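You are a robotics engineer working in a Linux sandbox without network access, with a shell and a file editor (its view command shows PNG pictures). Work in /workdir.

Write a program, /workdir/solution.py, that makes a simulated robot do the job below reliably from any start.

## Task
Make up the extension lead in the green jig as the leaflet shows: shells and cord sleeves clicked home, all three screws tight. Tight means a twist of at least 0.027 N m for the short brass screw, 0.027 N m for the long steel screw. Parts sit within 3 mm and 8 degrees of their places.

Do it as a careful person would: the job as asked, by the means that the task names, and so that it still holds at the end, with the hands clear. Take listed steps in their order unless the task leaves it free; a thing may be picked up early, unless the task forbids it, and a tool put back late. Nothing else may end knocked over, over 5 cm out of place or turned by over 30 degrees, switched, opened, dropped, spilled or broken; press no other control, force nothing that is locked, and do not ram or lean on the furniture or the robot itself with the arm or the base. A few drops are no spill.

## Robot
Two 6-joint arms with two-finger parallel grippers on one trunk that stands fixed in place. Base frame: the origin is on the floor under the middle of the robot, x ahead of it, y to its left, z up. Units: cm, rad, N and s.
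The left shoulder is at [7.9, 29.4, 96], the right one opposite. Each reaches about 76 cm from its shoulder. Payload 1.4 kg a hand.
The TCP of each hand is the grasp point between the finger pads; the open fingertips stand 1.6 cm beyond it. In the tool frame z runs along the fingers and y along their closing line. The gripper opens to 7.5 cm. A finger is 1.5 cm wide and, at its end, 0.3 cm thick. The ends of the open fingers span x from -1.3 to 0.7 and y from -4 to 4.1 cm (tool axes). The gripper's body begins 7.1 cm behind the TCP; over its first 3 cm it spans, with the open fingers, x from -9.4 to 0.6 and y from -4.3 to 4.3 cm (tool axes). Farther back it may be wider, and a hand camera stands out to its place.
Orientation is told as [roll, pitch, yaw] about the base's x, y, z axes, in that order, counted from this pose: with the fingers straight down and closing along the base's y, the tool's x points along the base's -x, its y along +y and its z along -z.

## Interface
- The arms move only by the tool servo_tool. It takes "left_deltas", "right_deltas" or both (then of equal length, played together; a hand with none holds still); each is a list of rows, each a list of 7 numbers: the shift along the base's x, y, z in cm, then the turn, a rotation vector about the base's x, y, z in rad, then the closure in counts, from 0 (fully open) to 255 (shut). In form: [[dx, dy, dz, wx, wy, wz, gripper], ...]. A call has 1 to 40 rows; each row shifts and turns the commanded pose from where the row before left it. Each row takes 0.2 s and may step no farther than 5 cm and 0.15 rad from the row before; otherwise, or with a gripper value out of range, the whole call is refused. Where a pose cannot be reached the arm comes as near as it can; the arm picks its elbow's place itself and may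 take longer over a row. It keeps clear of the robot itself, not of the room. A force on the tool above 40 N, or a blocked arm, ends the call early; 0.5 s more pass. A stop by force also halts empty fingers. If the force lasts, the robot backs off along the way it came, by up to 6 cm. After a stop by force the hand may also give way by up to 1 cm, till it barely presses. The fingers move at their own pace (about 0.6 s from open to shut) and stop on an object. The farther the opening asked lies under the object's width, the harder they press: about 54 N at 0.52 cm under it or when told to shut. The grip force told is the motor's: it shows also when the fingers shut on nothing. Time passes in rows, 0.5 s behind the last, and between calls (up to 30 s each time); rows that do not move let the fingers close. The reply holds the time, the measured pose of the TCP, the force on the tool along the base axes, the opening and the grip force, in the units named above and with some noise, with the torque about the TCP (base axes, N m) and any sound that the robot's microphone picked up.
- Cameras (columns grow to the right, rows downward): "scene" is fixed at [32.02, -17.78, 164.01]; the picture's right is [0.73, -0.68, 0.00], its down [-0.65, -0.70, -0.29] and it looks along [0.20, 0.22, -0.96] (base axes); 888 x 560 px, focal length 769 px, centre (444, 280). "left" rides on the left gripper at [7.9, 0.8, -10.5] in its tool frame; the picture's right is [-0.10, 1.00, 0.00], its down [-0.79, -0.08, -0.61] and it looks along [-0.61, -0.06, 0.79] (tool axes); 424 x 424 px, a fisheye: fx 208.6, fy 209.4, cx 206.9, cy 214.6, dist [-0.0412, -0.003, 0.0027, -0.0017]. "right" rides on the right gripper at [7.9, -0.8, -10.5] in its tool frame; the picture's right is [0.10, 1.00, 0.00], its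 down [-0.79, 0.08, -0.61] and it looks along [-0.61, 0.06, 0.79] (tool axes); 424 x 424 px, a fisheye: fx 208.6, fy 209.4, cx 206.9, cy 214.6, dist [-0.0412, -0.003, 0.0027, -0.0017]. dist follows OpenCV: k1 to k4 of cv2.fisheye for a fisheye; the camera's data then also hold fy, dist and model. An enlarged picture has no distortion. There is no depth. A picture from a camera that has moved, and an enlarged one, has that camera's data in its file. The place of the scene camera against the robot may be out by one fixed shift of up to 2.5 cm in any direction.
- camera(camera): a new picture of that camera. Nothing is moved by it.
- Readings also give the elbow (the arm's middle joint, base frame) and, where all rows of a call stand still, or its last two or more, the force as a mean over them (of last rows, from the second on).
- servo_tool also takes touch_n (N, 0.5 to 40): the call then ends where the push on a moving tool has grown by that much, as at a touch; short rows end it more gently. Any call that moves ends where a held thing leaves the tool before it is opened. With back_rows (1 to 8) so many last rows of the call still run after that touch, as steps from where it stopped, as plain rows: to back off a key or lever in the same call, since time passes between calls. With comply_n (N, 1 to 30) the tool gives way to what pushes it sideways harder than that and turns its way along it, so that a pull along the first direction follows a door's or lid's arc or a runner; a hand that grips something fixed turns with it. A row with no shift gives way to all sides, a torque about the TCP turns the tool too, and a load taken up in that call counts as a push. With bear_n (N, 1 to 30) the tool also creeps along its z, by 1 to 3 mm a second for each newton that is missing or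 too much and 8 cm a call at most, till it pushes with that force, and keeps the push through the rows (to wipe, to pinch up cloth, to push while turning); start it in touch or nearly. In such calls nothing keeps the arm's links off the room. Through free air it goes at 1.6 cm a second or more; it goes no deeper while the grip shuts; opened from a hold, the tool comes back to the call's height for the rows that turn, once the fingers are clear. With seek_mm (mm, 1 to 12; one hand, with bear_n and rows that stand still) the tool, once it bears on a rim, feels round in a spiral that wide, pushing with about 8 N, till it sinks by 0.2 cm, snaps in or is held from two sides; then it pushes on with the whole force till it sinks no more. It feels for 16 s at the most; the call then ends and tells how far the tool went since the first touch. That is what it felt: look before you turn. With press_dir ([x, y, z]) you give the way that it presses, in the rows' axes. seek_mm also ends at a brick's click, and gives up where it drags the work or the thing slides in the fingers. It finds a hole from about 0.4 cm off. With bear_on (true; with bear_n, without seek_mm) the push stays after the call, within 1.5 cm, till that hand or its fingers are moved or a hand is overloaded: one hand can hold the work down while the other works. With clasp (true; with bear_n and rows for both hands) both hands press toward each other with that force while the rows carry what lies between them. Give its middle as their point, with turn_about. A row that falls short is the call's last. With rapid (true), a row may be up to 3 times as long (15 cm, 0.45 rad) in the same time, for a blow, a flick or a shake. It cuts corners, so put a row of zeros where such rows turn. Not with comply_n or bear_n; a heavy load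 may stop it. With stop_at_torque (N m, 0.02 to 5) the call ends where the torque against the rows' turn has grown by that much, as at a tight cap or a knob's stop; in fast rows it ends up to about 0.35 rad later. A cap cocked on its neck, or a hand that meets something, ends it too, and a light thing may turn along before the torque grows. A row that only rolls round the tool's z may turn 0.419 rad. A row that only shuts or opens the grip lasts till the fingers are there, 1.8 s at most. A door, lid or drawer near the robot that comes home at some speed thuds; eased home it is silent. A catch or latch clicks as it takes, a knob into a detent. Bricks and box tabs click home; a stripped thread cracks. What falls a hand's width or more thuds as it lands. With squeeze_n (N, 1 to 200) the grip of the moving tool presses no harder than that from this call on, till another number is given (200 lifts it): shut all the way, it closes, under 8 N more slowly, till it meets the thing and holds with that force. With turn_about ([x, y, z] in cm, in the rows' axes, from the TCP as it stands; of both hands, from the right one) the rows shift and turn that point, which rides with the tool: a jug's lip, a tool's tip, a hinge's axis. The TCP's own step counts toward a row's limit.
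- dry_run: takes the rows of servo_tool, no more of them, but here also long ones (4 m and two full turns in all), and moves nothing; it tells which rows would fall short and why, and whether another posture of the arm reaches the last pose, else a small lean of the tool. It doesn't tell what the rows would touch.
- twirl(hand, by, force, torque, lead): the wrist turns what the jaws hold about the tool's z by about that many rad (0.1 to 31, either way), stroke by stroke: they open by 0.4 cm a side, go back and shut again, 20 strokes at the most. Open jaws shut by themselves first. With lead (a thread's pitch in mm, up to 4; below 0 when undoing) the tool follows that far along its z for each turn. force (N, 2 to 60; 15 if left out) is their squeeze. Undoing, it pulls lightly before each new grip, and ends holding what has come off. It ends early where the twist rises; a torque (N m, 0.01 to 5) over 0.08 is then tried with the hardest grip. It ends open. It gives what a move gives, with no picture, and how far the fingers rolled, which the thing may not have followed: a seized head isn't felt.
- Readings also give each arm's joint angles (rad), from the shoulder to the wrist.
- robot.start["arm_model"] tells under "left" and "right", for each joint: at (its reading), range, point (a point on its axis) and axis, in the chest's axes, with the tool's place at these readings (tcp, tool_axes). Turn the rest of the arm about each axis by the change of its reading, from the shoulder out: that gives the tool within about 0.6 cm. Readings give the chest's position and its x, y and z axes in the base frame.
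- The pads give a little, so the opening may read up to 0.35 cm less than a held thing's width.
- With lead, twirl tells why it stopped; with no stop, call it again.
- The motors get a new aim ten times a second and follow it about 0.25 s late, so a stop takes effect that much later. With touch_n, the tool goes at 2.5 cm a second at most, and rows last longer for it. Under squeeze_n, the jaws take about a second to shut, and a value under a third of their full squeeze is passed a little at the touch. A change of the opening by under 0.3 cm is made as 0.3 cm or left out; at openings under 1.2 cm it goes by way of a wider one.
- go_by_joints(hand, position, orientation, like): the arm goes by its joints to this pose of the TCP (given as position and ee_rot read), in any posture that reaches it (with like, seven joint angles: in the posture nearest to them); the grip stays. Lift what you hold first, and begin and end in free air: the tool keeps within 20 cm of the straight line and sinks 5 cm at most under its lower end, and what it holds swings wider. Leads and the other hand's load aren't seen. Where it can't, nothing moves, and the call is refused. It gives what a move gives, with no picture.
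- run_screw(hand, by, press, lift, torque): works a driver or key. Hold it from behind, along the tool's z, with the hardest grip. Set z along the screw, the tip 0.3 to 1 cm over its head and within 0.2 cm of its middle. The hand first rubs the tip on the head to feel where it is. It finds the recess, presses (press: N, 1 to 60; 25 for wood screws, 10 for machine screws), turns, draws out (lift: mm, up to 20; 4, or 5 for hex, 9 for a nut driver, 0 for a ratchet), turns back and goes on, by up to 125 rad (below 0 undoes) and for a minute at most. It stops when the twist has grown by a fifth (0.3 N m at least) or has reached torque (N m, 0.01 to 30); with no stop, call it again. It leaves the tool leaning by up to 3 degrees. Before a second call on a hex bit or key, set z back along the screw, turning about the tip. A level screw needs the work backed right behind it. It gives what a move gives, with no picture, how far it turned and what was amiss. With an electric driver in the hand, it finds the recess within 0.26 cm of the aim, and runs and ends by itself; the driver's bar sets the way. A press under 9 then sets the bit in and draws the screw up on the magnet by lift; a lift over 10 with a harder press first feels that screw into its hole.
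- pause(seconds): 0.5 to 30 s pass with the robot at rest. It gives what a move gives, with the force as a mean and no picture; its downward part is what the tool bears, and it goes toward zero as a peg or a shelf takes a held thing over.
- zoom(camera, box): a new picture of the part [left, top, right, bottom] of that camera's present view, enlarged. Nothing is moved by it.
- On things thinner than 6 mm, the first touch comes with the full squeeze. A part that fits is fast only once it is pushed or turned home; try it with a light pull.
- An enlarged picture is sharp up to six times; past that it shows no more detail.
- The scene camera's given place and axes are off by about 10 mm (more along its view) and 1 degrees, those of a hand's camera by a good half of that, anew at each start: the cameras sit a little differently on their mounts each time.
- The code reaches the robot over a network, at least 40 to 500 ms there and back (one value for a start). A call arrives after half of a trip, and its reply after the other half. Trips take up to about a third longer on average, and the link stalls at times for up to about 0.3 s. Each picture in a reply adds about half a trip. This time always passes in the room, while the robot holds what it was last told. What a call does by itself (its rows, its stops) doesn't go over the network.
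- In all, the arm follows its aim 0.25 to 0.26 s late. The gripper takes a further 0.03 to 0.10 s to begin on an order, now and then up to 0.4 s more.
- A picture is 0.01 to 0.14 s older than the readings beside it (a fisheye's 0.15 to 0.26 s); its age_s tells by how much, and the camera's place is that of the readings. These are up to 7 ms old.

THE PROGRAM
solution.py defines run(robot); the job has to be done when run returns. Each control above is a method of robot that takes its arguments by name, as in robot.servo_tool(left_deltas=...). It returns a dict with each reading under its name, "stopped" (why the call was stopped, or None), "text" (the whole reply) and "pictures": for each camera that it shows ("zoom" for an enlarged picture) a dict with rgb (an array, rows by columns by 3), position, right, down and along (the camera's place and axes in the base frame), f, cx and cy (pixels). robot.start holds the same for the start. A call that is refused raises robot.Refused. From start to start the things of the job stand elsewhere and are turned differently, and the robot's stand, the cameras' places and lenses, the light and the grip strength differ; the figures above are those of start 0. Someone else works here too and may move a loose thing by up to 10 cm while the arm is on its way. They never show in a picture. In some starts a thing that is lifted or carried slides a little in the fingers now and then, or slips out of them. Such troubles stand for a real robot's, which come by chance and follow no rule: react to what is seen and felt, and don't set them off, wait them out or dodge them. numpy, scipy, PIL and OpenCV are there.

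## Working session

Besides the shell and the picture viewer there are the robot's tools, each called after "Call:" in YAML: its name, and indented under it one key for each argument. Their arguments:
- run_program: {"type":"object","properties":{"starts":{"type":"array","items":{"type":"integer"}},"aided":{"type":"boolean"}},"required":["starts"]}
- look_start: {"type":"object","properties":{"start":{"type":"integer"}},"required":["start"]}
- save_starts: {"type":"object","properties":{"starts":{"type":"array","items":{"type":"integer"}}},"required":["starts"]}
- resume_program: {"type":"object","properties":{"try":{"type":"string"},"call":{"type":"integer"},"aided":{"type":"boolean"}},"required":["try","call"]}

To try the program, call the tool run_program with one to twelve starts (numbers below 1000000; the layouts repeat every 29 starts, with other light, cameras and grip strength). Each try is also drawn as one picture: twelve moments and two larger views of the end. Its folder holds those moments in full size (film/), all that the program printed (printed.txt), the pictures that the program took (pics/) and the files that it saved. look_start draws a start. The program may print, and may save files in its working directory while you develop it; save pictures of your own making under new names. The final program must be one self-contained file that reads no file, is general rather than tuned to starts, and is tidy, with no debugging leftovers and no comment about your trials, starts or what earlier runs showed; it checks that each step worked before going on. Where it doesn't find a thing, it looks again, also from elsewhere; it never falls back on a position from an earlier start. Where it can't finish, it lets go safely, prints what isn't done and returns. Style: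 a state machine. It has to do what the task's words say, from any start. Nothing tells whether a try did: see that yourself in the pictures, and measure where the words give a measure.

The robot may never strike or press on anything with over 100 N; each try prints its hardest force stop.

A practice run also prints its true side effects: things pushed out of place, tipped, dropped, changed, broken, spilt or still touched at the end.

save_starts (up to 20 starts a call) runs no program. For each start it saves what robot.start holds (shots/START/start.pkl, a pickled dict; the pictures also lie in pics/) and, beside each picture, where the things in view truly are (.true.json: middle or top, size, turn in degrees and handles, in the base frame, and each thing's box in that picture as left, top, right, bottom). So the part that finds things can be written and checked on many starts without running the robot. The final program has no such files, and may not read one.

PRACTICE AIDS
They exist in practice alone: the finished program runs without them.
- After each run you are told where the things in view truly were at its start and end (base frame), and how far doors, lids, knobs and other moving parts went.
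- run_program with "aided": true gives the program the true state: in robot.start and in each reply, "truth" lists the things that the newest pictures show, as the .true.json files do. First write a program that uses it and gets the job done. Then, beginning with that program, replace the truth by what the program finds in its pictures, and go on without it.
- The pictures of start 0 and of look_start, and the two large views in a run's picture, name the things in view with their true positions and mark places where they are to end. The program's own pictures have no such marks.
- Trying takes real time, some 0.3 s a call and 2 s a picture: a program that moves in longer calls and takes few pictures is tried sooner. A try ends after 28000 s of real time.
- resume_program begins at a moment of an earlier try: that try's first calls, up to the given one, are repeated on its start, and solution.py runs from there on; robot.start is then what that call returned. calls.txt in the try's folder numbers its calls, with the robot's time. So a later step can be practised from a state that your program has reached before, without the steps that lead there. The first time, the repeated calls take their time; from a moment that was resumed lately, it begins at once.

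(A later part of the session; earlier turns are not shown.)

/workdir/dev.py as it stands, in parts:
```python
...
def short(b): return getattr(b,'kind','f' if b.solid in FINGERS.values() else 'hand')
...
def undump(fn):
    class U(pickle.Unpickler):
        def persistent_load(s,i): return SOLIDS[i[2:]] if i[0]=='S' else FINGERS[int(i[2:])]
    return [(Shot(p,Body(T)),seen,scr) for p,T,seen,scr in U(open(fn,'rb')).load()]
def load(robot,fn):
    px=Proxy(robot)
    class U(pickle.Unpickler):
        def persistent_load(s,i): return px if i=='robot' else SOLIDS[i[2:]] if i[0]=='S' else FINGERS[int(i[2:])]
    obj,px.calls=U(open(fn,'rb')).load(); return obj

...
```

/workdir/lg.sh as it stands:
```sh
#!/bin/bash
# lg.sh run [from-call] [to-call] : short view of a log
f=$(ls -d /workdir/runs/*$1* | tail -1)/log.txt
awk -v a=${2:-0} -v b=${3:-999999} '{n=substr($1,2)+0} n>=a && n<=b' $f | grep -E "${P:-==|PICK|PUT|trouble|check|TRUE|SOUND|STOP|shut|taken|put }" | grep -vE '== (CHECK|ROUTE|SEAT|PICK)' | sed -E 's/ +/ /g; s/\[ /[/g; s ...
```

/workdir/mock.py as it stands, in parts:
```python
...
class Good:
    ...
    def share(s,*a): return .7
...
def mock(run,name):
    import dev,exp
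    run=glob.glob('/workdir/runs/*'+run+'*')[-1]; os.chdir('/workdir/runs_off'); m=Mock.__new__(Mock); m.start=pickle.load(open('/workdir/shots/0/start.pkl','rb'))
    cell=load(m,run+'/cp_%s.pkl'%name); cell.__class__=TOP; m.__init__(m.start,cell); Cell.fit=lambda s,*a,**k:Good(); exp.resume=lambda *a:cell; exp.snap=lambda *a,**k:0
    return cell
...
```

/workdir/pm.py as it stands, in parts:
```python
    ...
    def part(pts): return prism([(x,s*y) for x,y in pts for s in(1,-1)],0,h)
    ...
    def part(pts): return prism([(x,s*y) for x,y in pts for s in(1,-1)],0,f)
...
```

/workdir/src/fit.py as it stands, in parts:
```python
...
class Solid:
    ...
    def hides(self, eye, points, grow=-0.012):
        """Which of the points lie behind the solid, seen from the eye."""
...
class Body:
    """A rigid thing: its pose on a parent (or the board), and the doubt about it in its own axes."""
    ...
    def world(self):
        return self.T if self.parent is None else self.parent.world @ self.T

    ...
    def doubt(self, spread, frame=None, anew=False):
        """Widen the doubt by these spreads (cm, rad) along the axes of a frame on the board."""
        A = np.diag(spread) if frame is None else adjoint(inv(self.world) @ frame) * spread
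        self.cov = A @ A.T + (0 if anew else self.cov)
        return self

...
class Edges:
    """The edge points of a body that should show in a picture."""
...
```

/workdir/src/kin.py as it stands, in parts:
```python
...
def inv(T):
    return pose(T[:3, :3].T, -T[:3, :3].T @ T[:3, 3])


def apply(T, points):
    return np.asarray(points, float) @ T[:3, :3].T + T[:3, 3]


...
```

```bash
cd /workdir; P='look|trouble|taken|==' W=230 ./lg.sh 058 1082 1143; awk '$1>=1106 && $1<=1122' runs/058_start0/trace.txt | cut -c1-200 | sed -E 's/ +/ /g' | cut -d'|' -f1,2,4,6
```

```text
[1082] look #43 r 0.61 u2=23 steel_screw:0.60/156(14) f:0.90/198(31) f:0.81/532(51) | s:0.02,-0.05,0.01,0.4,0.5,-0.1 h:0.05,0.30,0.22,0.6,-0.8,-0.1 h:-0.01,-0.00,0.02,0.0,-0.0,-0.1
[1082] == PASS steel screw real 368 cpu 136
[1088] look #44 r 0.72/0.62 u2=32 jig:0.66/614(53) steel_screw:0.51/214(15) f:0.56/348(22) f:0.78/362(39) f:0.80/322(37) f:0.62/295(24) | s:-0.01,0.04,0.01,0.1,-0.2,-0.1 h:-0.18,-0.22,0.10,0.0,-0.7,-0.3 h:-0.19,0.10,0.18,-0.2,-0.2
[1092] look #45 r 0.56/0.67 u2=26 steel_screw:0.51/321(21) f:0.39/409(11) f:0.66/416(33) jig:0.26/50(0) f:0.72/382(35) f:0.50/347(18) | s:-0.01,0.00,0.01,0.4,-0.1,-0.7 h:0.07,-0.02,-0.01,0.0,0.0,-0.0 h:-0.08,0.08,0.05,-0.1,-0.1,-0
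[1102] look #46 r 0.53/0.60 u2=22 steel_screw:0.51/393(25) f:0.41/435(13) f:0.65/451(33) f:0.67/436(34) f:0.43/386(14) | s:-0.00,0.00,0.00,0.3,0.3,-0.5 h:0.03,-0.02,-0.01,0.0,-0.0,-0.0 h:-0.02,0.06,0.06,-0.1,-0.0,-0.2
[1111] taken [0.028 0.135 0.069 -0.004 0. -0.002] 0.47 0.54 16.8
[1118] look #47 l 0.00 u2=0 | 
[1118] look #48 l 0.00 u2=0 | 
[1118] trouble the steel screw is not where it was
[1118] == RECOVER steel screw real 415 cpu 154
[1133] look #49 r 0.60 u2=49 jig:0.54/1045(36) | h:0.05,0.20,-0.10,0.2,-0.1,-0.3
[1137] look #50 r 0.57 u2=25 jig:0.57/1134(41) | h:-0.09,0.13,-0.08,0.1,0.3,-0.3
[1142] look #51 l 0.60 u2=13 jig:0.62/957(44) | h:0.10,0.17,0.00,-0.3,0.1,-0.2
1106 r n2 cmd -0.03 0.05 -0.01 | got -0.02 0.01 -0.28 | F -0.0 -0.5 0.4 | at -5.37 -7.22 15.24 w1.52 
1107 r n2 cmd -0.02 0.05 0.25 | got -0.07 0.15 0.22 | F 0.3 -0.2 -0.9 | at -5.43 -7.09 15.44 w1.52 
1108 r n2 cmd 0.03 -0.04 0.05 | got -0.00 0.02 0.15 | F 0.5 -0.4 0.5 | at -5.44 -7.08 15.58 w1.52 
1109 r n2 cmd 0.03 -0.05 -0.04 | got -0.00 -0.00 0.01 | F 0.5 0.1 0.1 | at -5.44 -7.08 15.59 w1.52 
1110 r n2 cmd 0.03 -0.05 -0.05 | got -0.02 -0.00 0.05 | F 0.4 0.4 0.4 | at -5.46 -7.08 15.64 w1.52 
1111 r n2 cmd 0.00 0.00 0.00 | got 0.02 -0.06 -0.04 | F -0.1 -0.2 0.0 | at -5.43 -7.15 15.60 w0.47 
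1112 l n2 cmd 0.00 0.00 0.00 | got -0.01 0.02 0.16 | F -0.2 -0.5 0.0 | at -5.94 -5.84 15.24 w1.40 
1113 l n13 cmd -3.31 -2.88 0.96 | got -3.25 -2.75 0.85 | F 0.2 0.4 -0.8 | at -9.19 -8.68 15.99 w1.40 
1114 l n2 cmd 0.00 0.00 0.00 | got -0.03 -0.12 0.01 | F 0.5 0.5 -0.4 | at -9.22 -8.80 15.99 w7.50 
1115 l n22 cmd -28.11 -10.29 5.18 | got -27.89 -10.24 5.27 | F -0.0 0.9 -0.4 | at -36.90 -19.03 20.94 w7.50 
1116 r n18 cmd 2.39 -0.76 -2.44 | got 2.29 -0.89 -2.85 | F -0.5 -0.3 0.0 | at -3.54 -8.01 12.90 w0.47 
1117 l n19 cmd 29.02 11.25 -4.92 | got 28.75 11.36 -4.45 | F -0.2 -0.4 0.1 | at -8.19 -7.46 16.26 w7.50 
1119 l n19 cmd -29.02 -11.24 4.92 | got -28.82 -11.18 4.74 | F -0.0 0.7 0.2 | at -36.97 -18.89 21.20 w7.50 
1120 r n15 cmd -1.14 8.68 -7.72 | got -0.97 8.94 -6.96 | F 1.2 -1.2 0.9 | at -4.71 1.04 4.88 w0.47 
1121 r n3 cmd -0.20 -0.03 -0.30 | got -0.15 -0.08 -0.31 | F 0.4 0.8 0.0 | at -4.85 0.96 4.57 w0.47 
1122 r n3 cmd -0.11 0.03 -0.30 | got -0.10 -0.10 -0.35 | F 0.9 0.0 -0.6 | at -4.93 0.85 4.22 w0.47 
```

```bash
cd /workdir; cat show.py | head -20; python3 show.py 058 3 46-51
```

```text
import sys,glob
from dbg import *
run=sys.argv[1]; run=sorted(glob.glob('/workdir/runs/*'))[-1] if run=='-' else glob.glob('/workdir/runs/*'+run+'*')[-1]
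cols=int(sys.argv[2]); ims=[]
for a in sys.argv[3:]:
    for n in (range(int(a.split('-')[0]),int(a.split('-')[1])+1) if '-' in a else [int(a)]):
        im=np.array(Image.open(run+'/dbg/%04d.jpg'%n))
        if im.shape[0]==424: ims+=[im[:,k:k+424] for k in range(0,im.shape[1],424)]
        else: ims.append(cv2.resize(im[:,164:724],(424,424),interpolation=cv2.INTER_AREA))
grid(ims,cols,'/workdir/pics/a.png')
```

View /workdir/pics/a.png

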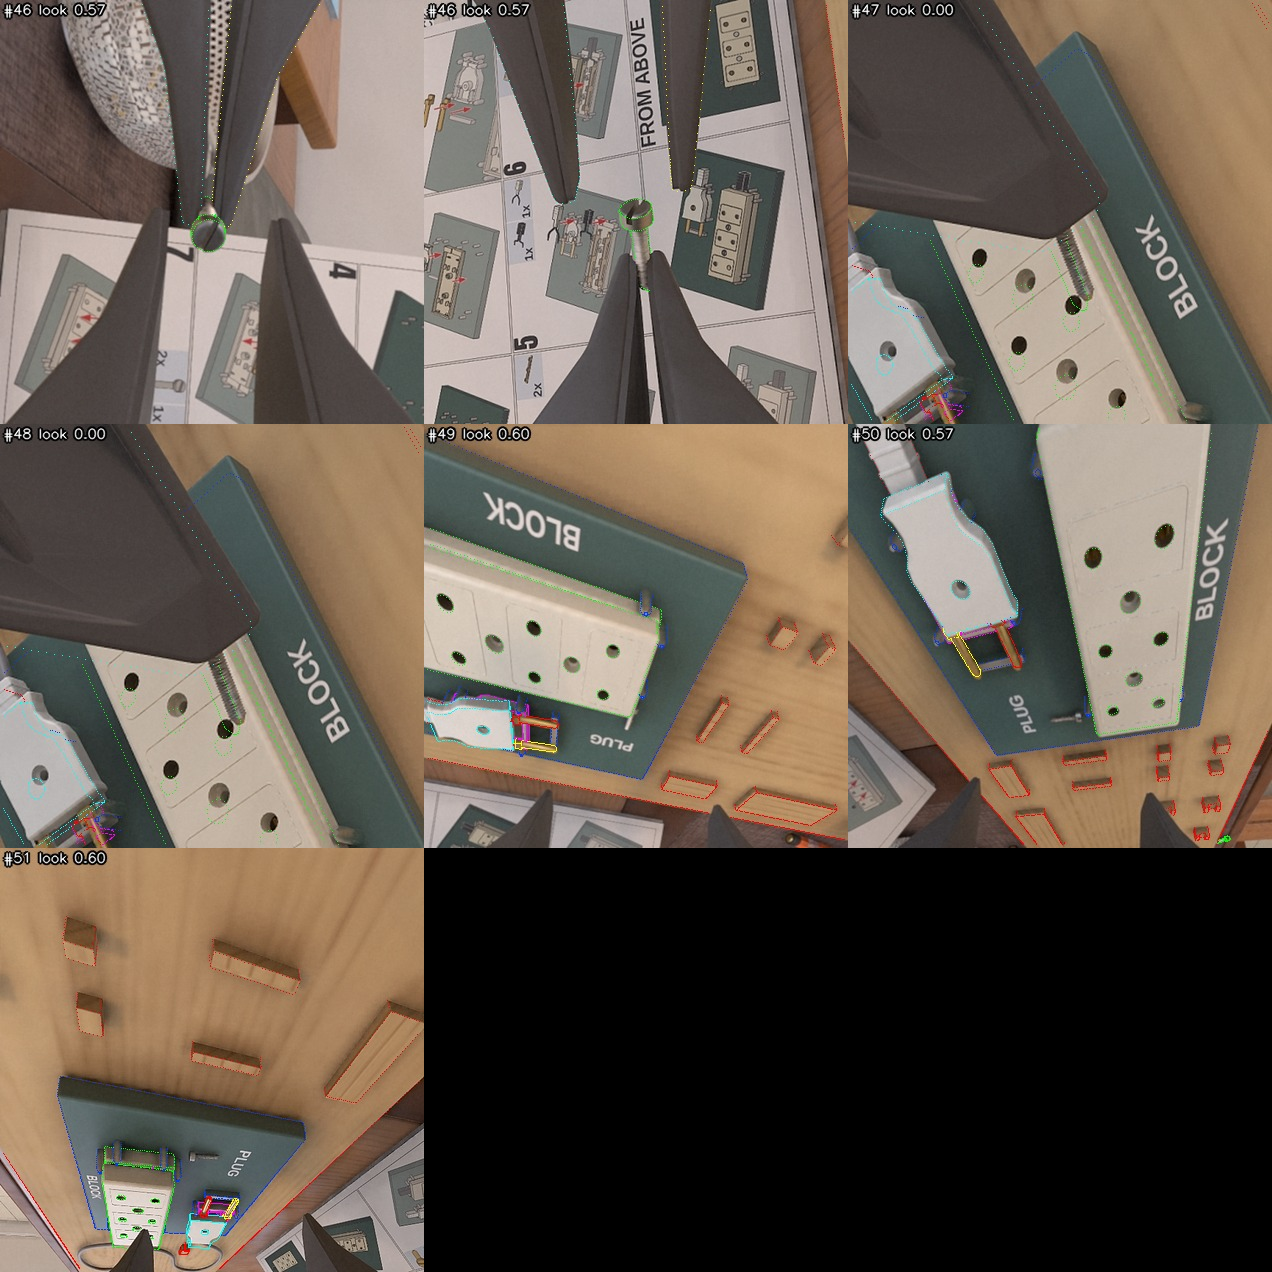

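```bash
cd /workdir; sed -n '/^class Fit/,$p' src/fit.py
```

```text
class Fit:
    """Moves the free bodies, each within its doubt, till the seen bodies' edges lie on the pictures'.

    A view is a picture, the bodies to be seen in it, and those that may stand before them.
    """

    def __init__(self, views, free):
        self.views, self.free = views, free
        self.start = [b.T for b in free]
        self.roots = []
        for body in free:
            values, vectors = np.linalg.eigh(body.cov)
            self.roots.append(vectors * np.sqrt(np.maximum(values, 0)))
        self.u = np.zeros(6 * len(free))
        self.tally = []

    def set(self, u):
        self.u = u
        for k, body in enumerate(self.free):
            body.T = self.start[k] @ motion(self.roots[k] @ u[6 * k:6 * k + 6])

    def adopt(self):
        """Go on from where the free bodies have been put meanwhile."""
        moves = [twist(inv(start) @ body.T) for start, body in zip(self.start, self.free)]
        self.set(np.concatenate([np.linalg.lstsq(root, move, rcond=1e-5)[0] for root, move in zip(self.roots, moves)]))
        return self

    def edges(self, limit=600):
        every = (Edges(shot, body, screens, limit) for shot, seen, screens in self.views for body in seen)
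        return [e for e in every if e.weights.sum() > 12]

    def jacobian(self, e):
        J = np.zeros((len(e.points), len(self.u)))
        for k, body in enumerate(self.free):
            sign = (body in e.body.line()) - (body in e.shot.camera.line())
            if sign:
                J[:, 6 * k:6 * k + 6] = sign * e.rates(body.world) @ self.roots[k]
        return J

    def solve(self, widths=(5, 3, 1.8, 1.0), limit=600):
        self.H = np.eye(len(self.u))
        for width in widths:
            edges = self.edges(limit)
            for e in edges:
                e.probe(int(2.5 * width + 2))
            rates = [self.jacobian(e) for e in edges]
            for _ in range(5):
                self.H, b = np.eye(len(self.u)), -self.u
                for e, J in zip(edges, rates):
                    miss, pull = e.misses(width)
                    w = e.weights / (pull.sum(1) + 0.25) / (8 + e.weights.sum() / 80) / max(0.5 * width, 0.6) ** 2
                    self.H += J.T @ (J * (w * pull.sum(1))[:, None])
                    b = b + J.T @ (w * (pull * miss).sum(1))
                self.set(self.u + 1.3 * np.linalg.solve(self.H, b))
        self.tally = [(e.body, e.shot, e.weights @ e.misses(widths[-1])[1].max(1), e.weights.sum()) for e in edges]
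        return self

    def lengths(self, body=None, shot=None):
        """How much of the edges (pixels; of one body, in one picture, or all) was found, and how much should show."""
        rows = [row[2:] for row in self.tally if body in (None, row[0]) and shot in (None, row[1])]
        return np.sum(rows + [(0, 1e-9)], axis=0)

    def share(self, body=None, shot=None):
        return np.divide(*self.lengths(body, shot))

    def evidence(self, body=None):
        """How much likelier (as a logarithm) the pictures are with the bodies there than without."""
        return sum(2.5 * (found - CHANCE * length) / (8 + length / 80) for seen, _, found, length in self.tally if body in (None, seen))

    def keep(self):
        """Narrow the doubts by what the pictures told."""
        C = np.linalg.inv(self.H)
        for k, body in enumerate(self.free):
            body.cov = self.roots[k] @ C[6 * k:6 * k + 6, 6 * k:6 * k + 6] @ self.roots[k].T
        return self

    def undo(self):
        self.set(np.zeros(len(self.u)))

    def first_view(self):
        """The first picture's edge points: pixels, normals, weights, and their rates for the free bodies."""
        edges = [e for e in self.edges(250) if e.shot is self.views[0][0]]
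        if not edges:
            return None
        pixels, normals, weights = (np.concatenate([getattr(e, k) for e in edges]) for k in ("pixels", "normals", "weights"))
        return pixels, normals, weights / weights.sum(), np.vstack([self.jacobian(e) for e in edges])

    def slides(self, maps, cell, steps):
        """Starts for the fit, with their scores, that slide the edges over the first picture onto like edges."""
        view = self.first_view()
        if view is None:
            return []
        pixels, normals, weights, J = view
        offsets = np.stack(np.meshgrid(steps, steps), -1)
        score = np.zeros(offsets.shape[:2], np.float32)
        bins = np.round(np.arctan2(normals[:, 1], normals[:, 0]) / np.pi * len(maps)).astype(int) % len(maps)
        for k, plane in enumerate(maps):
            if (bins == k).any():
                where = (pixels[bins == k][:, None] + offsets.reshape(1, -1, 2)).astype(np.float32)
                values = cv2.remap(plane, where[..., 0], where[..., 1], cv2.INTER_LINEAR, borderValue=float(plane.mean()))
                score += (weights[bins == k] @ values).reshape(score.shape)
        peaks = np.argwhere(score >= cv2.dilate(score, np.ones((5, 5), np.uint8)))
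        H = np.eye(len(self.u)) + J.T @ (J * weights[:, None]) * 20 / cell ** 2
        return [(score[p], self.u + np.linalg.solve(H, J.T @ (weights * (normals @ offsets[p])) * 20 / cell ** 2))
                for p in sorted(map(tuple, peaks), key=lambda p: -score[p])[:3]]

    def search(self, count=6):
        """Fit from the likeliest starts within the doubts, and go on from the best of them."""
        view, first = self.first_view(), self.u
        if view is None:
            return self.solve()
        _, normals, weights, J = view
        J, normals = J * np.sqrt(weights)[:, None], normals * np.sqrt(weights)[:, None]
        spread = np.linalg.norm(J, 2) * 1.4
        _, sizes, warps = np.linalg.svd(J - normals @ np.linalg.lstsq(normals, J, rcond=None)[0], full_matrices=False)
        cell = max(1.5, spread / 10, sizes[0] / 4)
        span = int(2.8 * spread / cell) + 3
        maps, steps = oriented_edges(self.views[0][0], cell), cell * np.arange(-span, span + 1)
        levels = [np.linspace(-1.8, 1.8, 2 * n + 1) if n else [0] for n in np.minimum(sizes[:3] / cell * 0.8 + 0.3, (3, 2, 1)).astype(int)]
        starts = []
        for level in product(*levels):
            if np.linalg.norm(level) < 2.3:
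                self.set(first + np.array(level) @ warps[:3])
                starts += self.slides(maps, cell, steps)
        widths, tried = [w for w in (12, 8, 5) if w < 2.2 * cell] + [3, 2], []
        for u in [first] + [u for _, u in sorted(starts, key=lambda s: 0.001 * s[1] @ s[1] - s[0])[:count]]:
            self.set(u)
            self.solve(widths, 200)
            tried.append((self.evidence() - 0.4 * self.u @ self.u, self.u))
        self.set(max(tried, key=lambda t: t[0])[1])
        return self.solve((2.5, 1.6, 1.0))


def oriented_edges(shot, blur, count=8):
    """For each of some directions: how much edge with that normal lies near each pixel."""
    gx, gy = (cv2.Sobel(shot.image, cv2.CV_32F, *d, ksize=3) / 8 for d in ((1, 0), (0, 1)))
    xx, xy, yy = (cv2.GaussianBlur((a * b).sum(2), (0, 0), 1.0) for a, b in ((gx, gx), (gx, gy), (gy, gy)))
    total = xx + yy + EDGE_CONTRAST ** 2
    maps = []
    for angle in np.arange(count) * 2 * np.pi / count:
        match = np.maximum((xx - yy) * np.cos(angle) + 2 * xy * np.sin(angle), 0) / total
        plane = cv2.GaussianBlur((match ** 2).astype(np.float32), (0, 0), blur)
        maps.append(np.sqrt(plane))
    return maps
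```

```bash
cd /workdir; sed -n '/^class Edges/,/def probe/p' src/fit.py; sed -n '/    def hides/,/^class\|^def /p' src/fit.py | head -30; cat > t10.py <<'X'
from exp import *
class R: 
    start={}; Refused=Exception
cell=load(R(),'runs/058_start0/cp_1118.pkl')
for side,arm in cell.arms.items():
    eye=arm.camera.world[:3,3]; print(side,eye.round(2))
    p=cell.part.middle
    for b in cell.screens:
        h=b.solid.hides(apply(inv(b.world),eye),apply(inv(b.world),p[None]),0.0)
        if h.any(): print('  hidden by',short(b),b.world[:3,3].round(1),apply(inv(b.world),eye).round(1))
X
python3 t10.py
```

```text
class Edges:
    """The edge points of a body that should show in a picture."""

    def __init__(self, shot, body, screens, limit=600):
        self.shot, self.body = shot, body
        solid, T = body.solid, body.world
        index = solid.facing(apply(inv(T), shot.camera.world[:3, 3]))
        index = index[shot.inside(shot.project(apply(T, solid.points[index])), 3)]
        if len(index) > 2 * limit:
            index = index[np.linspace(0, len(index) - 1, 2 * limit).astype(int)]
        others = [s for s in screens if s is not body and s.solid is not None]
        index = index[shot.shows(apply(T, solid.points[index]), [body] + others, body)]
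        self.points = solid.points[index]
        world = apply(T, self.points)
        self.pixels = shot.project(world)
        t = shot.project(world + 0.01 * solid.tangents[index] @ T[:3, :3].T) - self.pixels
        length = np.linalg.norm(t, axis=1) + 1e-12
        self.normals = np.c_[-t[:, 1], t[:, 0]] / length[:, None]
        self.weights = solid.weights[index] * solid.step * length / 0.01

    def probe(self, reach):
    def hides(self, eye, points, grow=-0.012):
        """Which of the points lie behind the solid, seen from the eye."""
        hidden = np.zeros(len(points), bool)
        ray = points - eye
        with np.errstate(divide="ignore", invalid="ignore"):
            t0, t1 = (self.low - 2 * abs(grow) - eye) / ray, (self.high + 2 * abs(grow) - eye) / ray
        near = np.flatnonzero(np.maximum(np.fmin(t0, t1).max(1), 0) < np.minimum(np.fmax(t0, t1).min(1), 1))
        if len(near):
            start = (self.planes[:, :3] @ eye + self.planes[:, 3] - grow).astype(np.float32)
            rate = (ray[near] @ self.planes[:, :3].T).astype(np.float32)
            rate[rate == 0] = 1e-9
            t = -start / rate
            enter = np.maximum.reduceat(np.where(rate < 0, t, 0), self.first, axis=1)
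            leave = np.minimum.reduceat(np.where(rate > 0, t, 1), self.first, axis=1)
            hidden[near] = (enter < leave).any(1)
        return hidden

    def facing(self, eye):
        """Indices of the edge points that would show from the eye if nothing stood before them."""
        ray = eye - self.points
        f1, f2 = (ray * self.n1).sum(1) > 0, (ray * self.n2).sum(1) > 0
        return np.flatnonzero((f1 != f2) | (self.sharp & f1 & f2))


# ---------------------------------------------------------------- bodies and pictures


def motion(u):
left [-12.4  -13.85  28.27]
  hidden by steel screw [-3.3 -8.  13.2] [ -0.7 -18.    4.5]
right [  6.41 -16.45  18.22]
  hidden by steel screw [-3.3 -8.  13.2] [ 5.2  1.  12.7]
```

```bash
cd /workdir; cat > t10.py <<'X'
from exp import *
v=undump('runs/058_start0/dbg/0047.pkl')
shot,seen,scr=v[0]
print(shot.f,shot.c,shot.camera.world.round(2))
for b in seen:
    e=Edges(shot,b,scr); print(b.kind,len(e.points),e.weights.sum().round(0),end='; ')
X
python3 t10.py; sed -n '/^class Shot/,/^class Edges/p' src/fit.py
```

```text
1086.2 [175.1 588.8] [[ -0.39  -0.89   0.22 -12.4 ]
 [ -0.74   0.45   0.51 -13.85]
 [ -0.55   0.04  -0.83  28.27]
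 [  0.     0.     0.     1.  ]]
board 14 55.0; jig 184 605.0; cream lower shell 179 621.0; white lower shell 112 215.0; white upper shell 255 528.0; black sleeve 0 0.0; white sleeve 30 41.0; screwdriver 0 0.0; cream upper shell 208 726.0; rail 0 0.0; rail 0 0.0; prong 0 0.0; prong 64 88.0; brass screw 0 0.0; steel screw 67 146.0; steel screw 0 0.0; f 65 502.0; f 0 0.0; class Shot:
    """An undistorted picture, taken by a camera body (x right, y down, z ahead)."""

    def __init__(self, picture, camera):
        self.rgb, self.camera = picture["rgb"], camera
        self.f, self.c = picture["f"], np.array([picture["cx"], picture["cy"]]) - 0.5
        self.size = np.array(self.rgb.shape[1::-1])
        self.image = cv2.GaussianBlur(self.rgb.astype(np.float32), (0, 0), 0.7)

    def project(self, points):
        p = apply(inv(self.camera.world), points)
        return self.f * p[..., :2] / np.maximum(p[..., 2:], 1e-3) + self.c

    def rays(self, pixels):
        d = (np.asarray(pixels, float) - self.c) / self.f
        return np.concatenate([d, np.ones(d.shape[:-1] + (1,))], -1) @ self.camera.world[:3, :3].T

    def on_level(self, pixels, z):
        d, eye = self.rays(pixels), self.camera.world[:3, 3]
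        return eye + d * (z - eye[2]) / d[..., 2:]

    def inside(self, pixels, margin=0):
        return ((pixels >= margin) & (pixels <= self.size - 1 - margin)).all(-1)

    def sample(self, pixels, image=None):
        m = np.asarray(pixels, np.float32)
        image = self.image if image is None else image
        return cv2.remap(image, m[..., 0], m[..., 1], cv2.INTER_LINEAR, borderMode=cv2.BORDER_REPLICATE)

    def shows(self, points, screens, owner=None):
        """Which of the points (of the owner) lie in the picture with none of the screens before them."""
        index = np.flatnonzero(self.inside(self.project(points), 3))
        for screen in screens:
            if len(index):
                back, grow = inv(screen.world), screen.solid.halo if owner is None or owner.solid.halo < 0 else -0.012
                index = index[~screen.solid.hides(apply(back, self.camera.world[:3, 3]), apply(back, points[index]), grow)]
        return np.isin(np.arange(len(points)), index)


def chroma(rgb):
    """Redness and yellowness, as logarithms of ratios, so that shade does not change them."""
    return -np.diff(np.log(np.asarray(rgb, np.float32) + 12), axis=-1)


def camera_pose(picture):
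    u, _, v = np.linalg.svd(np.array([picture[k] for k in ("right", "down", "along")], float).T)
    return pose(u @ v, picture["position"])


# ---------------------------------------------------------------- fitting bodies to pictures

EDGE_CONTRAST, CHANCE = 5.0, 0.25


class Edges:
```

```bash
cd /workdir; cat > t10.py <<'X'
from exp import *
class R: 
    start={}; Refused=Exception
cell=load(R(),'runs/058_start0/cp_1118.pkl')
shot,seen,scr=undump('runs/058_start0/dbg/0047.pkl')[0]
arm=cell.arms['left']; shot.camera=Body(np.eye(4),None,arm.camera).doubt((0.01, 0.01, 0.05, 0.001, 0.001, 0.001))
for s in cell.screens:
    e=Edges(shot,cell.jig,[s]); print(short(s),int(e.weights.sum()),s.solid.halo,end='; ')
fit=cell.fit([(arm,shot)],[cell.part],True); print(fit.share(),fit.u@fit.u)
print(np.sqrt(np.diag(cell.part.cov)),np.sqrt(np.diag(arm.hand.cov)))
X
cd runs_off; PYTHONPATH=/workdir python3 - <<'X'
import os; os.chdir('/workdir'); src=open('t10.py').read().replace("runs/","/workdir/runs/"); os.chdir('/workdir/runs_off'); exec(src)
X
```

```text
Traceback (most recent call last):
  File "<stdin>", line 1, in <module>
  File "<string>", line 1, in <module>
  File "/workdir/exp.py", line 1, in <module>
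    from dev import *
  File "/workdir/dev.py", line 5, in <module>
    from dbg import *
  File "/workdir/dbg.py", line 2, in <module>
    from hand import *
  File "/workdir/src/hand.py", line 1, in <module>
    from parts import *
  File "/workdir/src/parts.py", line 1, in <module>
    from fit import *
  File "/workdir/src/fit.py", line 1, in <module>
    import cv2
ModuleNotFoundError: No module named 'cv2'
```

```bash
cd /workdir; cat > off.sh <<'X'
#!/bin/bash
# off.sh script.py : run an offline script with its logs in runs_off
cd /workdir/runs_off; f=$1; shift; python3 /workdir/$f "$@"
X
chmod +x off.sh; sed -i "s#'runs/#'/workdir/runs/#g" t10.py; ./off.sh t10.py
```

```text
board 1327 -0.012; jig 1327 -0.012; cream lower shell 1247 -0.012; white lower shell 1284 -0.012; white upper shell 1134 -0.012; black sleeve 1289 -0.012; white sleeve 1310 -0.012; screwdriver 1327 -0.012; cream upper shell 1089 -0.012; rail 1327 -0.012; rail 1327 -0.012; prong 1327 -0.012; prong 1327 -0.012; brass screw 1327 -0.012; steel screw 1327 -0.012; steel screw 1327 -0.012; hand 1327 -0.012; hand 1327 -0.012; f 1327 0.04; f 1327 0.04; hand 1327 -0.012; hand 1327 -0.012; f 878 0.04; f 898 0.04; 0.6208366975104652 53.27717313552467
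[0.125 0.036 0.124 0.044 0.162 0.02 ] [0.085 0.085 0.058 0.003 0.003 0.004]
```

```bash
cd /workdir; sed -n '1,58p' src/parts.py | grep -v '^$' | sed -n '18,60p'; sed -n '/^def screw/,/^def spins/p' src/parts.py
```

```text
BLOCK_SCREWS, PLUG_SCREW, RAIL_X, POLE_Y = (-1.9, 0.9), -0.46, -0.5, 0.95
DRIVER_STAND = np.array([-28.8, 6.3, 4.25])
TABLE_Z, TABLE_EDGE = -1.0, -12.7
def jig_pieces():
    def pin(x, y, top):
        return lathe([(JIG_TOP - 0.05, 0.197), (top - 0.31, 0.197), (top, 0.065)], x, y, 16)
    pieces = [rounded(-7.5, 7.5, -6.2, 6.2, 0.2, JIG_TOP, 0.11), box(-1.29, -0.95, 1.91, 4.49, 1.3, 1.9)]
    for s in (1, -1):
        pieces += [pin(x, BLOCK_Y + s * y, 2.8) for x, y in ((4.1, 2.1), (-4.1, 2.1), (5.05, 1.2), (-5.05, 1.2))]
        pieces += [pin(x, PLUG_Y + s * y, 2.6) for x, y in ((0.65, 1.65), (3.65, 1.2), (4.3, 0.75))]
    return pieces
def board_pieces():
    pieces = [box(-31.95, 37.95, -10.68, 10.65, TABLE_Z, 0),
              lathe([(-0.05, 1.4), (DRIVER_STAND[2], 1.4)], *DRIVER_STAND[:2], 24),
              box(-13.4, -13.0, -0.7, 2.3, -0.05, 0.6), box(-10.2, -9.8, -0.7, 2.3, -0.05, 0.6),
              box(-13.4, -9.5, 6.1, 7.9, -0.05, 0.6), box(-24.35, -16.65, 5.8, 8.6, -0.05, 0.6)]
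    pieces += [lathe([(-0.05, 0.7), (0.9, 0.7)], -28.8, y, 16) for y in (-1.0, -4.5, -8.0)]
    for y in (-5.0, -8.5):
        for x in (-23.3, -17.7):
            pieces += [box(x - 0.4, x + 0.4, y - 0.59, y + 0.59, -0.05, 0.75)]
            pieces += [box(x - 0.4, x + 0.4, y + s * 0.29, y + s * 0.59, 0.7, 1.05) for s in (1, -1)]
    for y in (-4.5, -8.0):
        pieces += [box(-12.8, -12.4, y - 0.39, y + 0.39, -0.05, 1.05), box(-10.9, -10.1, y - 0.39, y + 0.39, -0.05, 0.75)]
    for y in (3.2, -2.6):
        pieces += [box(14.8, 16.6, y - 0.5, y + 0.5, -0.05, 0.6), box(13.75, 14.15, y - 0.25, y + 0.25, -0.05, 0.95)]
    return pieces
def screw(length):
    """Its origin is the top of the head, and z points from the tip to the head."""
    return Solid([lathe([(-0.255, 0.272), (0, 0.272)], sides=16),
                  lathe([(-length, 0.04), (0.17 - length, 0.145), (-0.1, 0.145)], sides=12)], 0.04)


def driver():
    """Its origin is the middle of the blade's edge."""
    return Solid([lathe([(0.9, 0.19), (6.4, 0.19)], sides=12), lathe([(6.18, 0.8), (6.4, 1.02), (7.42, 0.82)], sides=24),
                  lathe([(7.42, 0.82), (8.27, 1.03), (13.0, 1.04), (13.4, 0.62)], sides=24)], 0.15,
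                 plain=[lathe([(0, 0.15), (1.0, 0.19)], sides=8)])


SOLIDS = {
    "jig": Solid(jig_pieces(), 0.12),
    "board": Solid(board_pieces(), 0.12, [ring(-28.8, y, 0.9, 0.19, 12) for y in (-1.0, -4.5, -8.0)]),
    "cream lower shell": block_lower(),
    "cream upper shell": block_upper(),
    "white lower shell": plug_lower(),
    "white upper shell": Solid(plug_slab(0.66), 0.07, [ring(PLUG_SCREW, 0, 0.68, 0.295, 16)]),
    "black sleeve": sleeve([(-1.24, 0.25), (-1.38, 0.86), (-1.53, POLE_Y), (-1.7, POLE_Y)], -2.11),
    "white sleeve": sleeve([(-1.36, 0.24), (-1.94, 0.82), (-2.29, POLE_Y), (-2.73, POLE_Y)], -3.13),
    "prong": prong(),
    "rail": rail(),
    "steel screw": screw(1.8),
    "brass screw": screw(1.4),
    "screwdriver": driver(),
}
SIDE, OVER = rx(np.pi / 2), rx(np.pi)
RESTS = {
    "prong": (ry(-0.16), SIDE, SIDE.T, OVER), "rail": (np.eye(3), SIDE, OVER), "cream upper shell": (np.eye(3), OVER),
    "steel screw": (ry(0.085 - np.pi / 2),), "brass screw": (ry(0.115 - np.pi / 2),),
}


def rests(kind):
    """The turns in which a part can lie on a level place."""
    return RESTS.get(kind, (np.eye(3),))


def lying(kind, R):
    """The pose of a part, turned like that, that lies on a level place with its middle over the origin."""
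    solid = SOLIDS[kind]
    return pose(R, -np.r_[(R @ solid.middle)[:2], (solid.corners @ R[2]).min()])


def spins(count):
```

```bash
cd /workdir; P='==|trouble|recog|clue|found|route' W=140 ./lg.sh 058 1128 2100 | head -50; sed -n '/^class Detecting/,$p' src/detect.py
```

```text
[1143] route steel screw 5.118
[1170] == LAY steel screw real 470 cpu 172
[1191] route steel screw 1.972
[1223] == PASS steel screw real 521 cpu 183
[1283] == NEXT steel screw real 593 cpu 205
[1283] == FIND steel screw real 593 cpu 205
[1292] clues steel screw [(35, 0, -5), (34, 0, -5), (34, 0, -5), (28, -4, 0), (26, -4, 2), (21, 0, 7)]
[1304] found steel screw -0.0 0.782 [-0.101 -5.581 1.062 -1.957 -0.311 -2.131]
[1304] found steel screw -9.865 0.687 [0.608 -4.324 1.7 -0.332 1.308 0.215]
[1316] found steel screw 4.053 0.391 [-0.194 -5.521 1.613 0.027 -0.781 0.097]
[1316] found steel screw 0.877 0.68 [1.853 -5.481 0.889 -0.17 1.813 0.361]
[1329] found steel screw 0.636 0.271 [-5.156 0.067 1.77 1.136 -1.154 1.288]
[1329] found steel screw -7.87 0.638 [-5.122 0.661 3.619 -0.708 0.649 1.707]
[1342] found steel screw -5.745 0.654 [-5.731 2.822 1.786 0.045 -1.489 0.041]
[1342] found steel screw -12.941 0.67 [-4.746 1.87 1.693 0.807 1.728 -0.468]
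[1355] found steel screw 0.0 0.0 [1.416 6.949 0.287 1.958 -0.31 2.132]
[1374] clues steel screw [(50, 8, 3), (43, 8, -1), (36, 0, -5), (35, 0, -5), (33, 0, -5), (31, 0, -5)]
[1386] found steel screw -1.394 0.49 [7.215 3.096 1.899 0.47 -1.224 -0.094]
[1386] found steel screw -1.774 0.873 [8.624 3.595 1.574 1.856 0.689 -2.325]
[1398] found steel screw -7.758 0.367 [9.15 -2.231 1.429 2.041 -0.174 2.231]
[1398] found steel screw -7.704 0.441 [6.957 -2.356 1.277 -2.278 -0.608 1.656]
[1410] found steel screw 0.246 0.948 [-1.021 -5.982 1.416 0.008 -1.573 -0.001]
[1410] found steel screw 0.863 0.693 [-1.004 -5.479 1.179 -1.413 0.382 2.43 ]
[1422] found steel screw -10.134 0.603 [0.185 -5.904 1.785 1.928 -0.37 2.084]
[1422] found steel screw -0.785 0.0 [-0.391 -4.156 1.821 -2.032 -0.012 2.201]
[1457] clues steel screw [(50, 16, 0), (48, 25, 5), (48, 18, -3), (47, 25, 4), (47, 18, 1), (46, 21, -9)]
[1469] found steel screw -1.07 0.948 [17.044 1.507 0.272 -1.722 -0.68 -1.803]
[1469] found steel screw -3.311 0.87 [15.621 -0.163 0.215 1.663 0.789 -1.571]
[1481] found steel screw -3.825 0.938 [25.206 4.815 0.316 0.9 -1.263 0.976]
[1481] found steel screw -4.572 0.795 [25.54 7.204 0.231 -1.249 0.895 1.201]
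[1493] found steel screw -1.383 0.937 [17.714 -2.664 0.3 -0.238 -1.524 -0.219]
[1493] found steel screw 0.871 0.45 [18.42 -2.566 0.008 -2.024 -0.121 1.937]
[1505] found steel screw -1.206 0.97 [24.938 4.472 0.272 0.85 -1.327 0.922]
[1505] found steel screw -2.701 0.835 [25.345 4.848 -0.064 1.443 1.264 -1.344]
[1517] found steel screw 2.183 0.966 [17.336 1.694 0.272 0.298 -1.498 0.353]
[1517] found steel screw -5.461 0.783 [17.469 1.55 -0.035 1.906 0.551 -1.891]
[1529] found steel screw 3.259 0.629 [22.528 -9.1 0.243 -2.152 -0.06 -2.26 ]
[1529] found steel screw -0.126 0.952 [20.534 -9.401 0.28 2.026 -0.25 -2.016]
[1541] found steel screw -0.861 0.956 [25.409 -8.092 0.245 -1.877 -0.565 -1.893]
[1541] found steel screw -2.169 0.959 [24.441 -8.783 0.28 1.794 0.225 -1.576]
[1578] clues steel screw [(49, 25, 5), (47, 22, 8), (47, 25, 7), (46, 25, -7), (44, 23, -3), (44, 23, -9)]
[1590] found steel screw -4.754 0.912 [25.232 4.814 0.329 0.896 -1.217 1.015]
[1590] found steel screw -3.58 0.908 [25.61 6.73 0.32 -0.925 1.288 1.362]
[1602] found steel screw -1.288 0.867 [23.368 8.665 0.308 1.923 -0.36 2.113]
[1602] found steel screw -1.453 0.777 [21.23 8.961 0.186 -2.002 0.094 1.874]
[1614] found steel screw -2.664 0.812 [25.817 6.638 0.298 1.538 -0.818 1.683]
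[1614] found steel screw -4.105 0.803 [25.965 6.356 0.299 0.751 1.465 -0.736]
[1626] found steel screw -1.754 0.884 [24.568 -8.743 0.349 0.536 -1.412 0.573]
[1626] found steel screw -3.633 0.791 [26.029 -7.352 0.741 -0.611 1.183 0.535]
[1638] found steel screw -1.781 0.963 [22.423 -3.437 0.26 -0.254 -1.536 -0.304]
class Detecting(Planner):
    def resting(self, kind, R, point, ray, height):
        """A part, turned like that, on the line of sight through the point, with the doubt that the ground there leaves."""
        solid = SOLIDS[kind]
        rest = lying(kind, R)
        under = apply(rest, solid.outline[::len(solid.outline) // 60]) * (1.1, 1.1, 0)
        lift, low, high = apply(rest, solid.middle)[2], 0.0, 0.0
        for _ in range(3):
            middle = point + ray * ((low + high) / 2 + lift - point[2]) / ray[2]
            levels = height(middle + under)
            low, high = levels.min(), levels.max()
        part = Part(kind, shift(*middle - (0, 0, lift)) @ rest)
        step = 0.4 * (high - low)
        tilt = 0.03 + min(step / solid.radius, 0.25)
        part.doubt((0.2, 0.2, 0.04, tilt, tilt, 0.05 + 0.1 / solid.radius), pose(None, middle))
        return part.doubt((0, 0, step, 0, 0, 0), pose(rot(np.cross(UP, -ray)), middle))

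    def clues(self, kind, shots):
        """Guesses (rotation, point, line of sight) at where a part of that kind lies, the likeliest first."""
        found, height = [], self.heights()
        for tile, shot in shots:
            covered = [b for b in self.parts if b.parent is None or b.parent.solid in SOLIDS.values()] + shot.hands
            plane = tint(shot, METALS.get(kind), tile, covered)
            if kind not in METALS or cv2.blur(plane, (4, 4)).max() > 0.4:
                maps = strange_edges(shot, [self.board, self.jig], covered) + [plane]
                for score, pixel, R in matches(shot, maps, kind, tile, TILE / 2 + 0.3, 3):
                    ray = unit(shot.rays(pixel))
                    point = self.resting(kind, R, shot.on_level(pixel, 0), ray, height).middle
                    if point[1] > TABLE_EDGE - 0.5 and score > (0.12 if kind in METALS else 0.33):
                        found.append((score, R, point, ray))
        self.note("clues", kind, [(int(100 * c[0]), *map(int, c[2][:2])) for c in sorted(found, key=lambda clue: -clue[0])[:6]])
        return [clue[1:] for clue in sorted(found, key=lambda clue: -clue[0])]

    def close_ups(self, part):
        """Pictures of a part's place from near by: from above, and from two other sides."""
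        rays, point = [], part.middle
        points = apply(part.world, part.solid.outline[::len(part.solid.outline) // 20]) + 0.15 * UP
        for _ in range(3):
            views = [(*self.vantage(arm, point, 16 + part.solid.radius, rays, points=points), arm) for arm in self.arms.values() if arm.held is None]
            _, T, arm = min(views, key=lambda view: view[0] + 0.3 * (np.abs(view[2].q - PARKED).max() < 0.1))
            if T is None:
                return
            arm.grip(OPEN)
            self.go(arm, T)
            self.look(arm, np.clip(point, (-35, -9, 0), (35, 9, 0)), 9)
            rays.append(unit(point - arm.camera.world[:3, 3]))
            yield self.still(arm, point, part.solid.radius + 1.4)

    def best_pose(self, guesses, shots):
        """The evidence for the best of the guessed parts, and that part, fitted to the pictures."""
        cameras = [shot.camera for shot in shots[1:]]

        def views(part):
            return [(shot, [part], self.obstacles(self.room, self.jig_slab) + shot.hands) for shot in shots]

        tried = []
        for part in guesses:
            whole = Fit(views(part), [part] + cameras)
            fit = Fit(views(part)[:1], [part]).search(3).keep()
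            tried.append((fit.evidence() - 0.4 * fit.u @ fit.u, part, whole))
        best = []
        for _, part, whole in sorted(tried, key=lambda t: -t[0])[:4]:
            for view in views(part)[1:]:
                part.cov = part.cov * 3
                Fit([view], [part, view[0].camera]).search(3).keep()
            whole.adopt().solve((2.5, 1.6, 1.0))
            best.append((whole.evidence() - 0.4 * whole.u @ whole.u, part, whole, whole.u))
            whole.undo()
            for camera, root in zip(cameras, whole.roots[1:]):
                camera.cov = root @ root.T
        evidence, part, whole, u = max(best, key=lambda t: t[0])
        whole.set(u)
        self.note("examined", self.arms["left"], whole, [int(t[0]) for t in best])
        T = part.T
        whole.undo()
        part.T = T
        part.doubt((0.08, 0.08, 0.06, 0.05, 0.05, 0.03), pose(None, part.middle), anew=True)
        return evidence / len(shots), part

    def level_guesses(self, kind, R, point, ray):
        """The ways in which a part could lie level at a clue, along the line that the clue's rotation gives it."""
        height = self.heights()
        yaw = next(np.arctan2(*(R @ rest.T)[1::-1, 0]) for rest in rests(kind) if (R @ rest.T)[2, 2] > 0.999)
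        return [self.resting(kind, turn, point, ray, height)
                for turn in unlike(kind, [rz(yaw + flip) @ rest for rest, flip in product(rests(kind), (0, np.pi))])]

    def recognise(self, kind, clue, shots):
        """The part, level or propped up, if the close pictures bear out the clue; else None."""
        screens = self.obstacles(self.room, self.jig_slab, self.board, self.jig)
        found = [(0, None)]
        for propped in (False, True)[:1 + (kind in METALS)]:
            guesses = propped_guesses(kind, *clue[:2], shots, screens) if propped else self.level_guesses(kind, *clue)
            evidence, part = self.best_pose(guesses, shots)
            colour = np.mean([metal_share(shot, part, screens) for shot in shots])
            self.note("found", kind, evidence, colour, twist(part.T))
            if colour > 0.3:
                found.append((evidence / EVIDENCE.get(kind, 50), part))
            if colour < 0.1 or found[-1][0] > 0.7:
                break
        evidence, part = max(found, key=lambda f: f[0])
        return part if evidence > 0.35 else None

    def examine(self, kind, clue):
        shots = list(self.close_ups(self.level_guesses(kind, *clue)[0]))
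        self.note("closeups", kind, clue, shots)
        return self.recognise(kind, clue, shots) if len(shots) > 1 else None

    def revisit(self, part):
        """Look closely at a part that may have been disturbed; it stays among the known ones only if it is still about there."""
        part.attach(None)
        self.parts.remove(part)
        shots = list(self.close_ups(part))
        part.doubt((0.2, 0.2, 0.1, 0.08, 0.08, 0.1), pose(None, part.middle), anew=True)
        if len(shots) > 1 and self.best_pose([part], shots)[0] > 0.6 * EVIDENCE.get(part.kind, 50):
            self.parts.append(part)

    def locate(self, kind, shots, count=1):
        """Add up to that many parts of the kind to the known ones, by the clues in the pictures."""
        found, tried = [], []
        for R, point, ray in self.clues(kind, shots):
            if len(found) == count or len(tried) > count + 5:
                break
            if all(np.linalg.norm(point - old) > 0.8 for old in tried) and all(b.solid.distance(apply(inv(b.T), [point]))[0] > 0.35 for b in found):
                tried.append(point)
                part = self.examine(kind, (R, point, ray))
                if part is not None:
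                    found.append(part)
                    self.parts.append(part)
        return found
```

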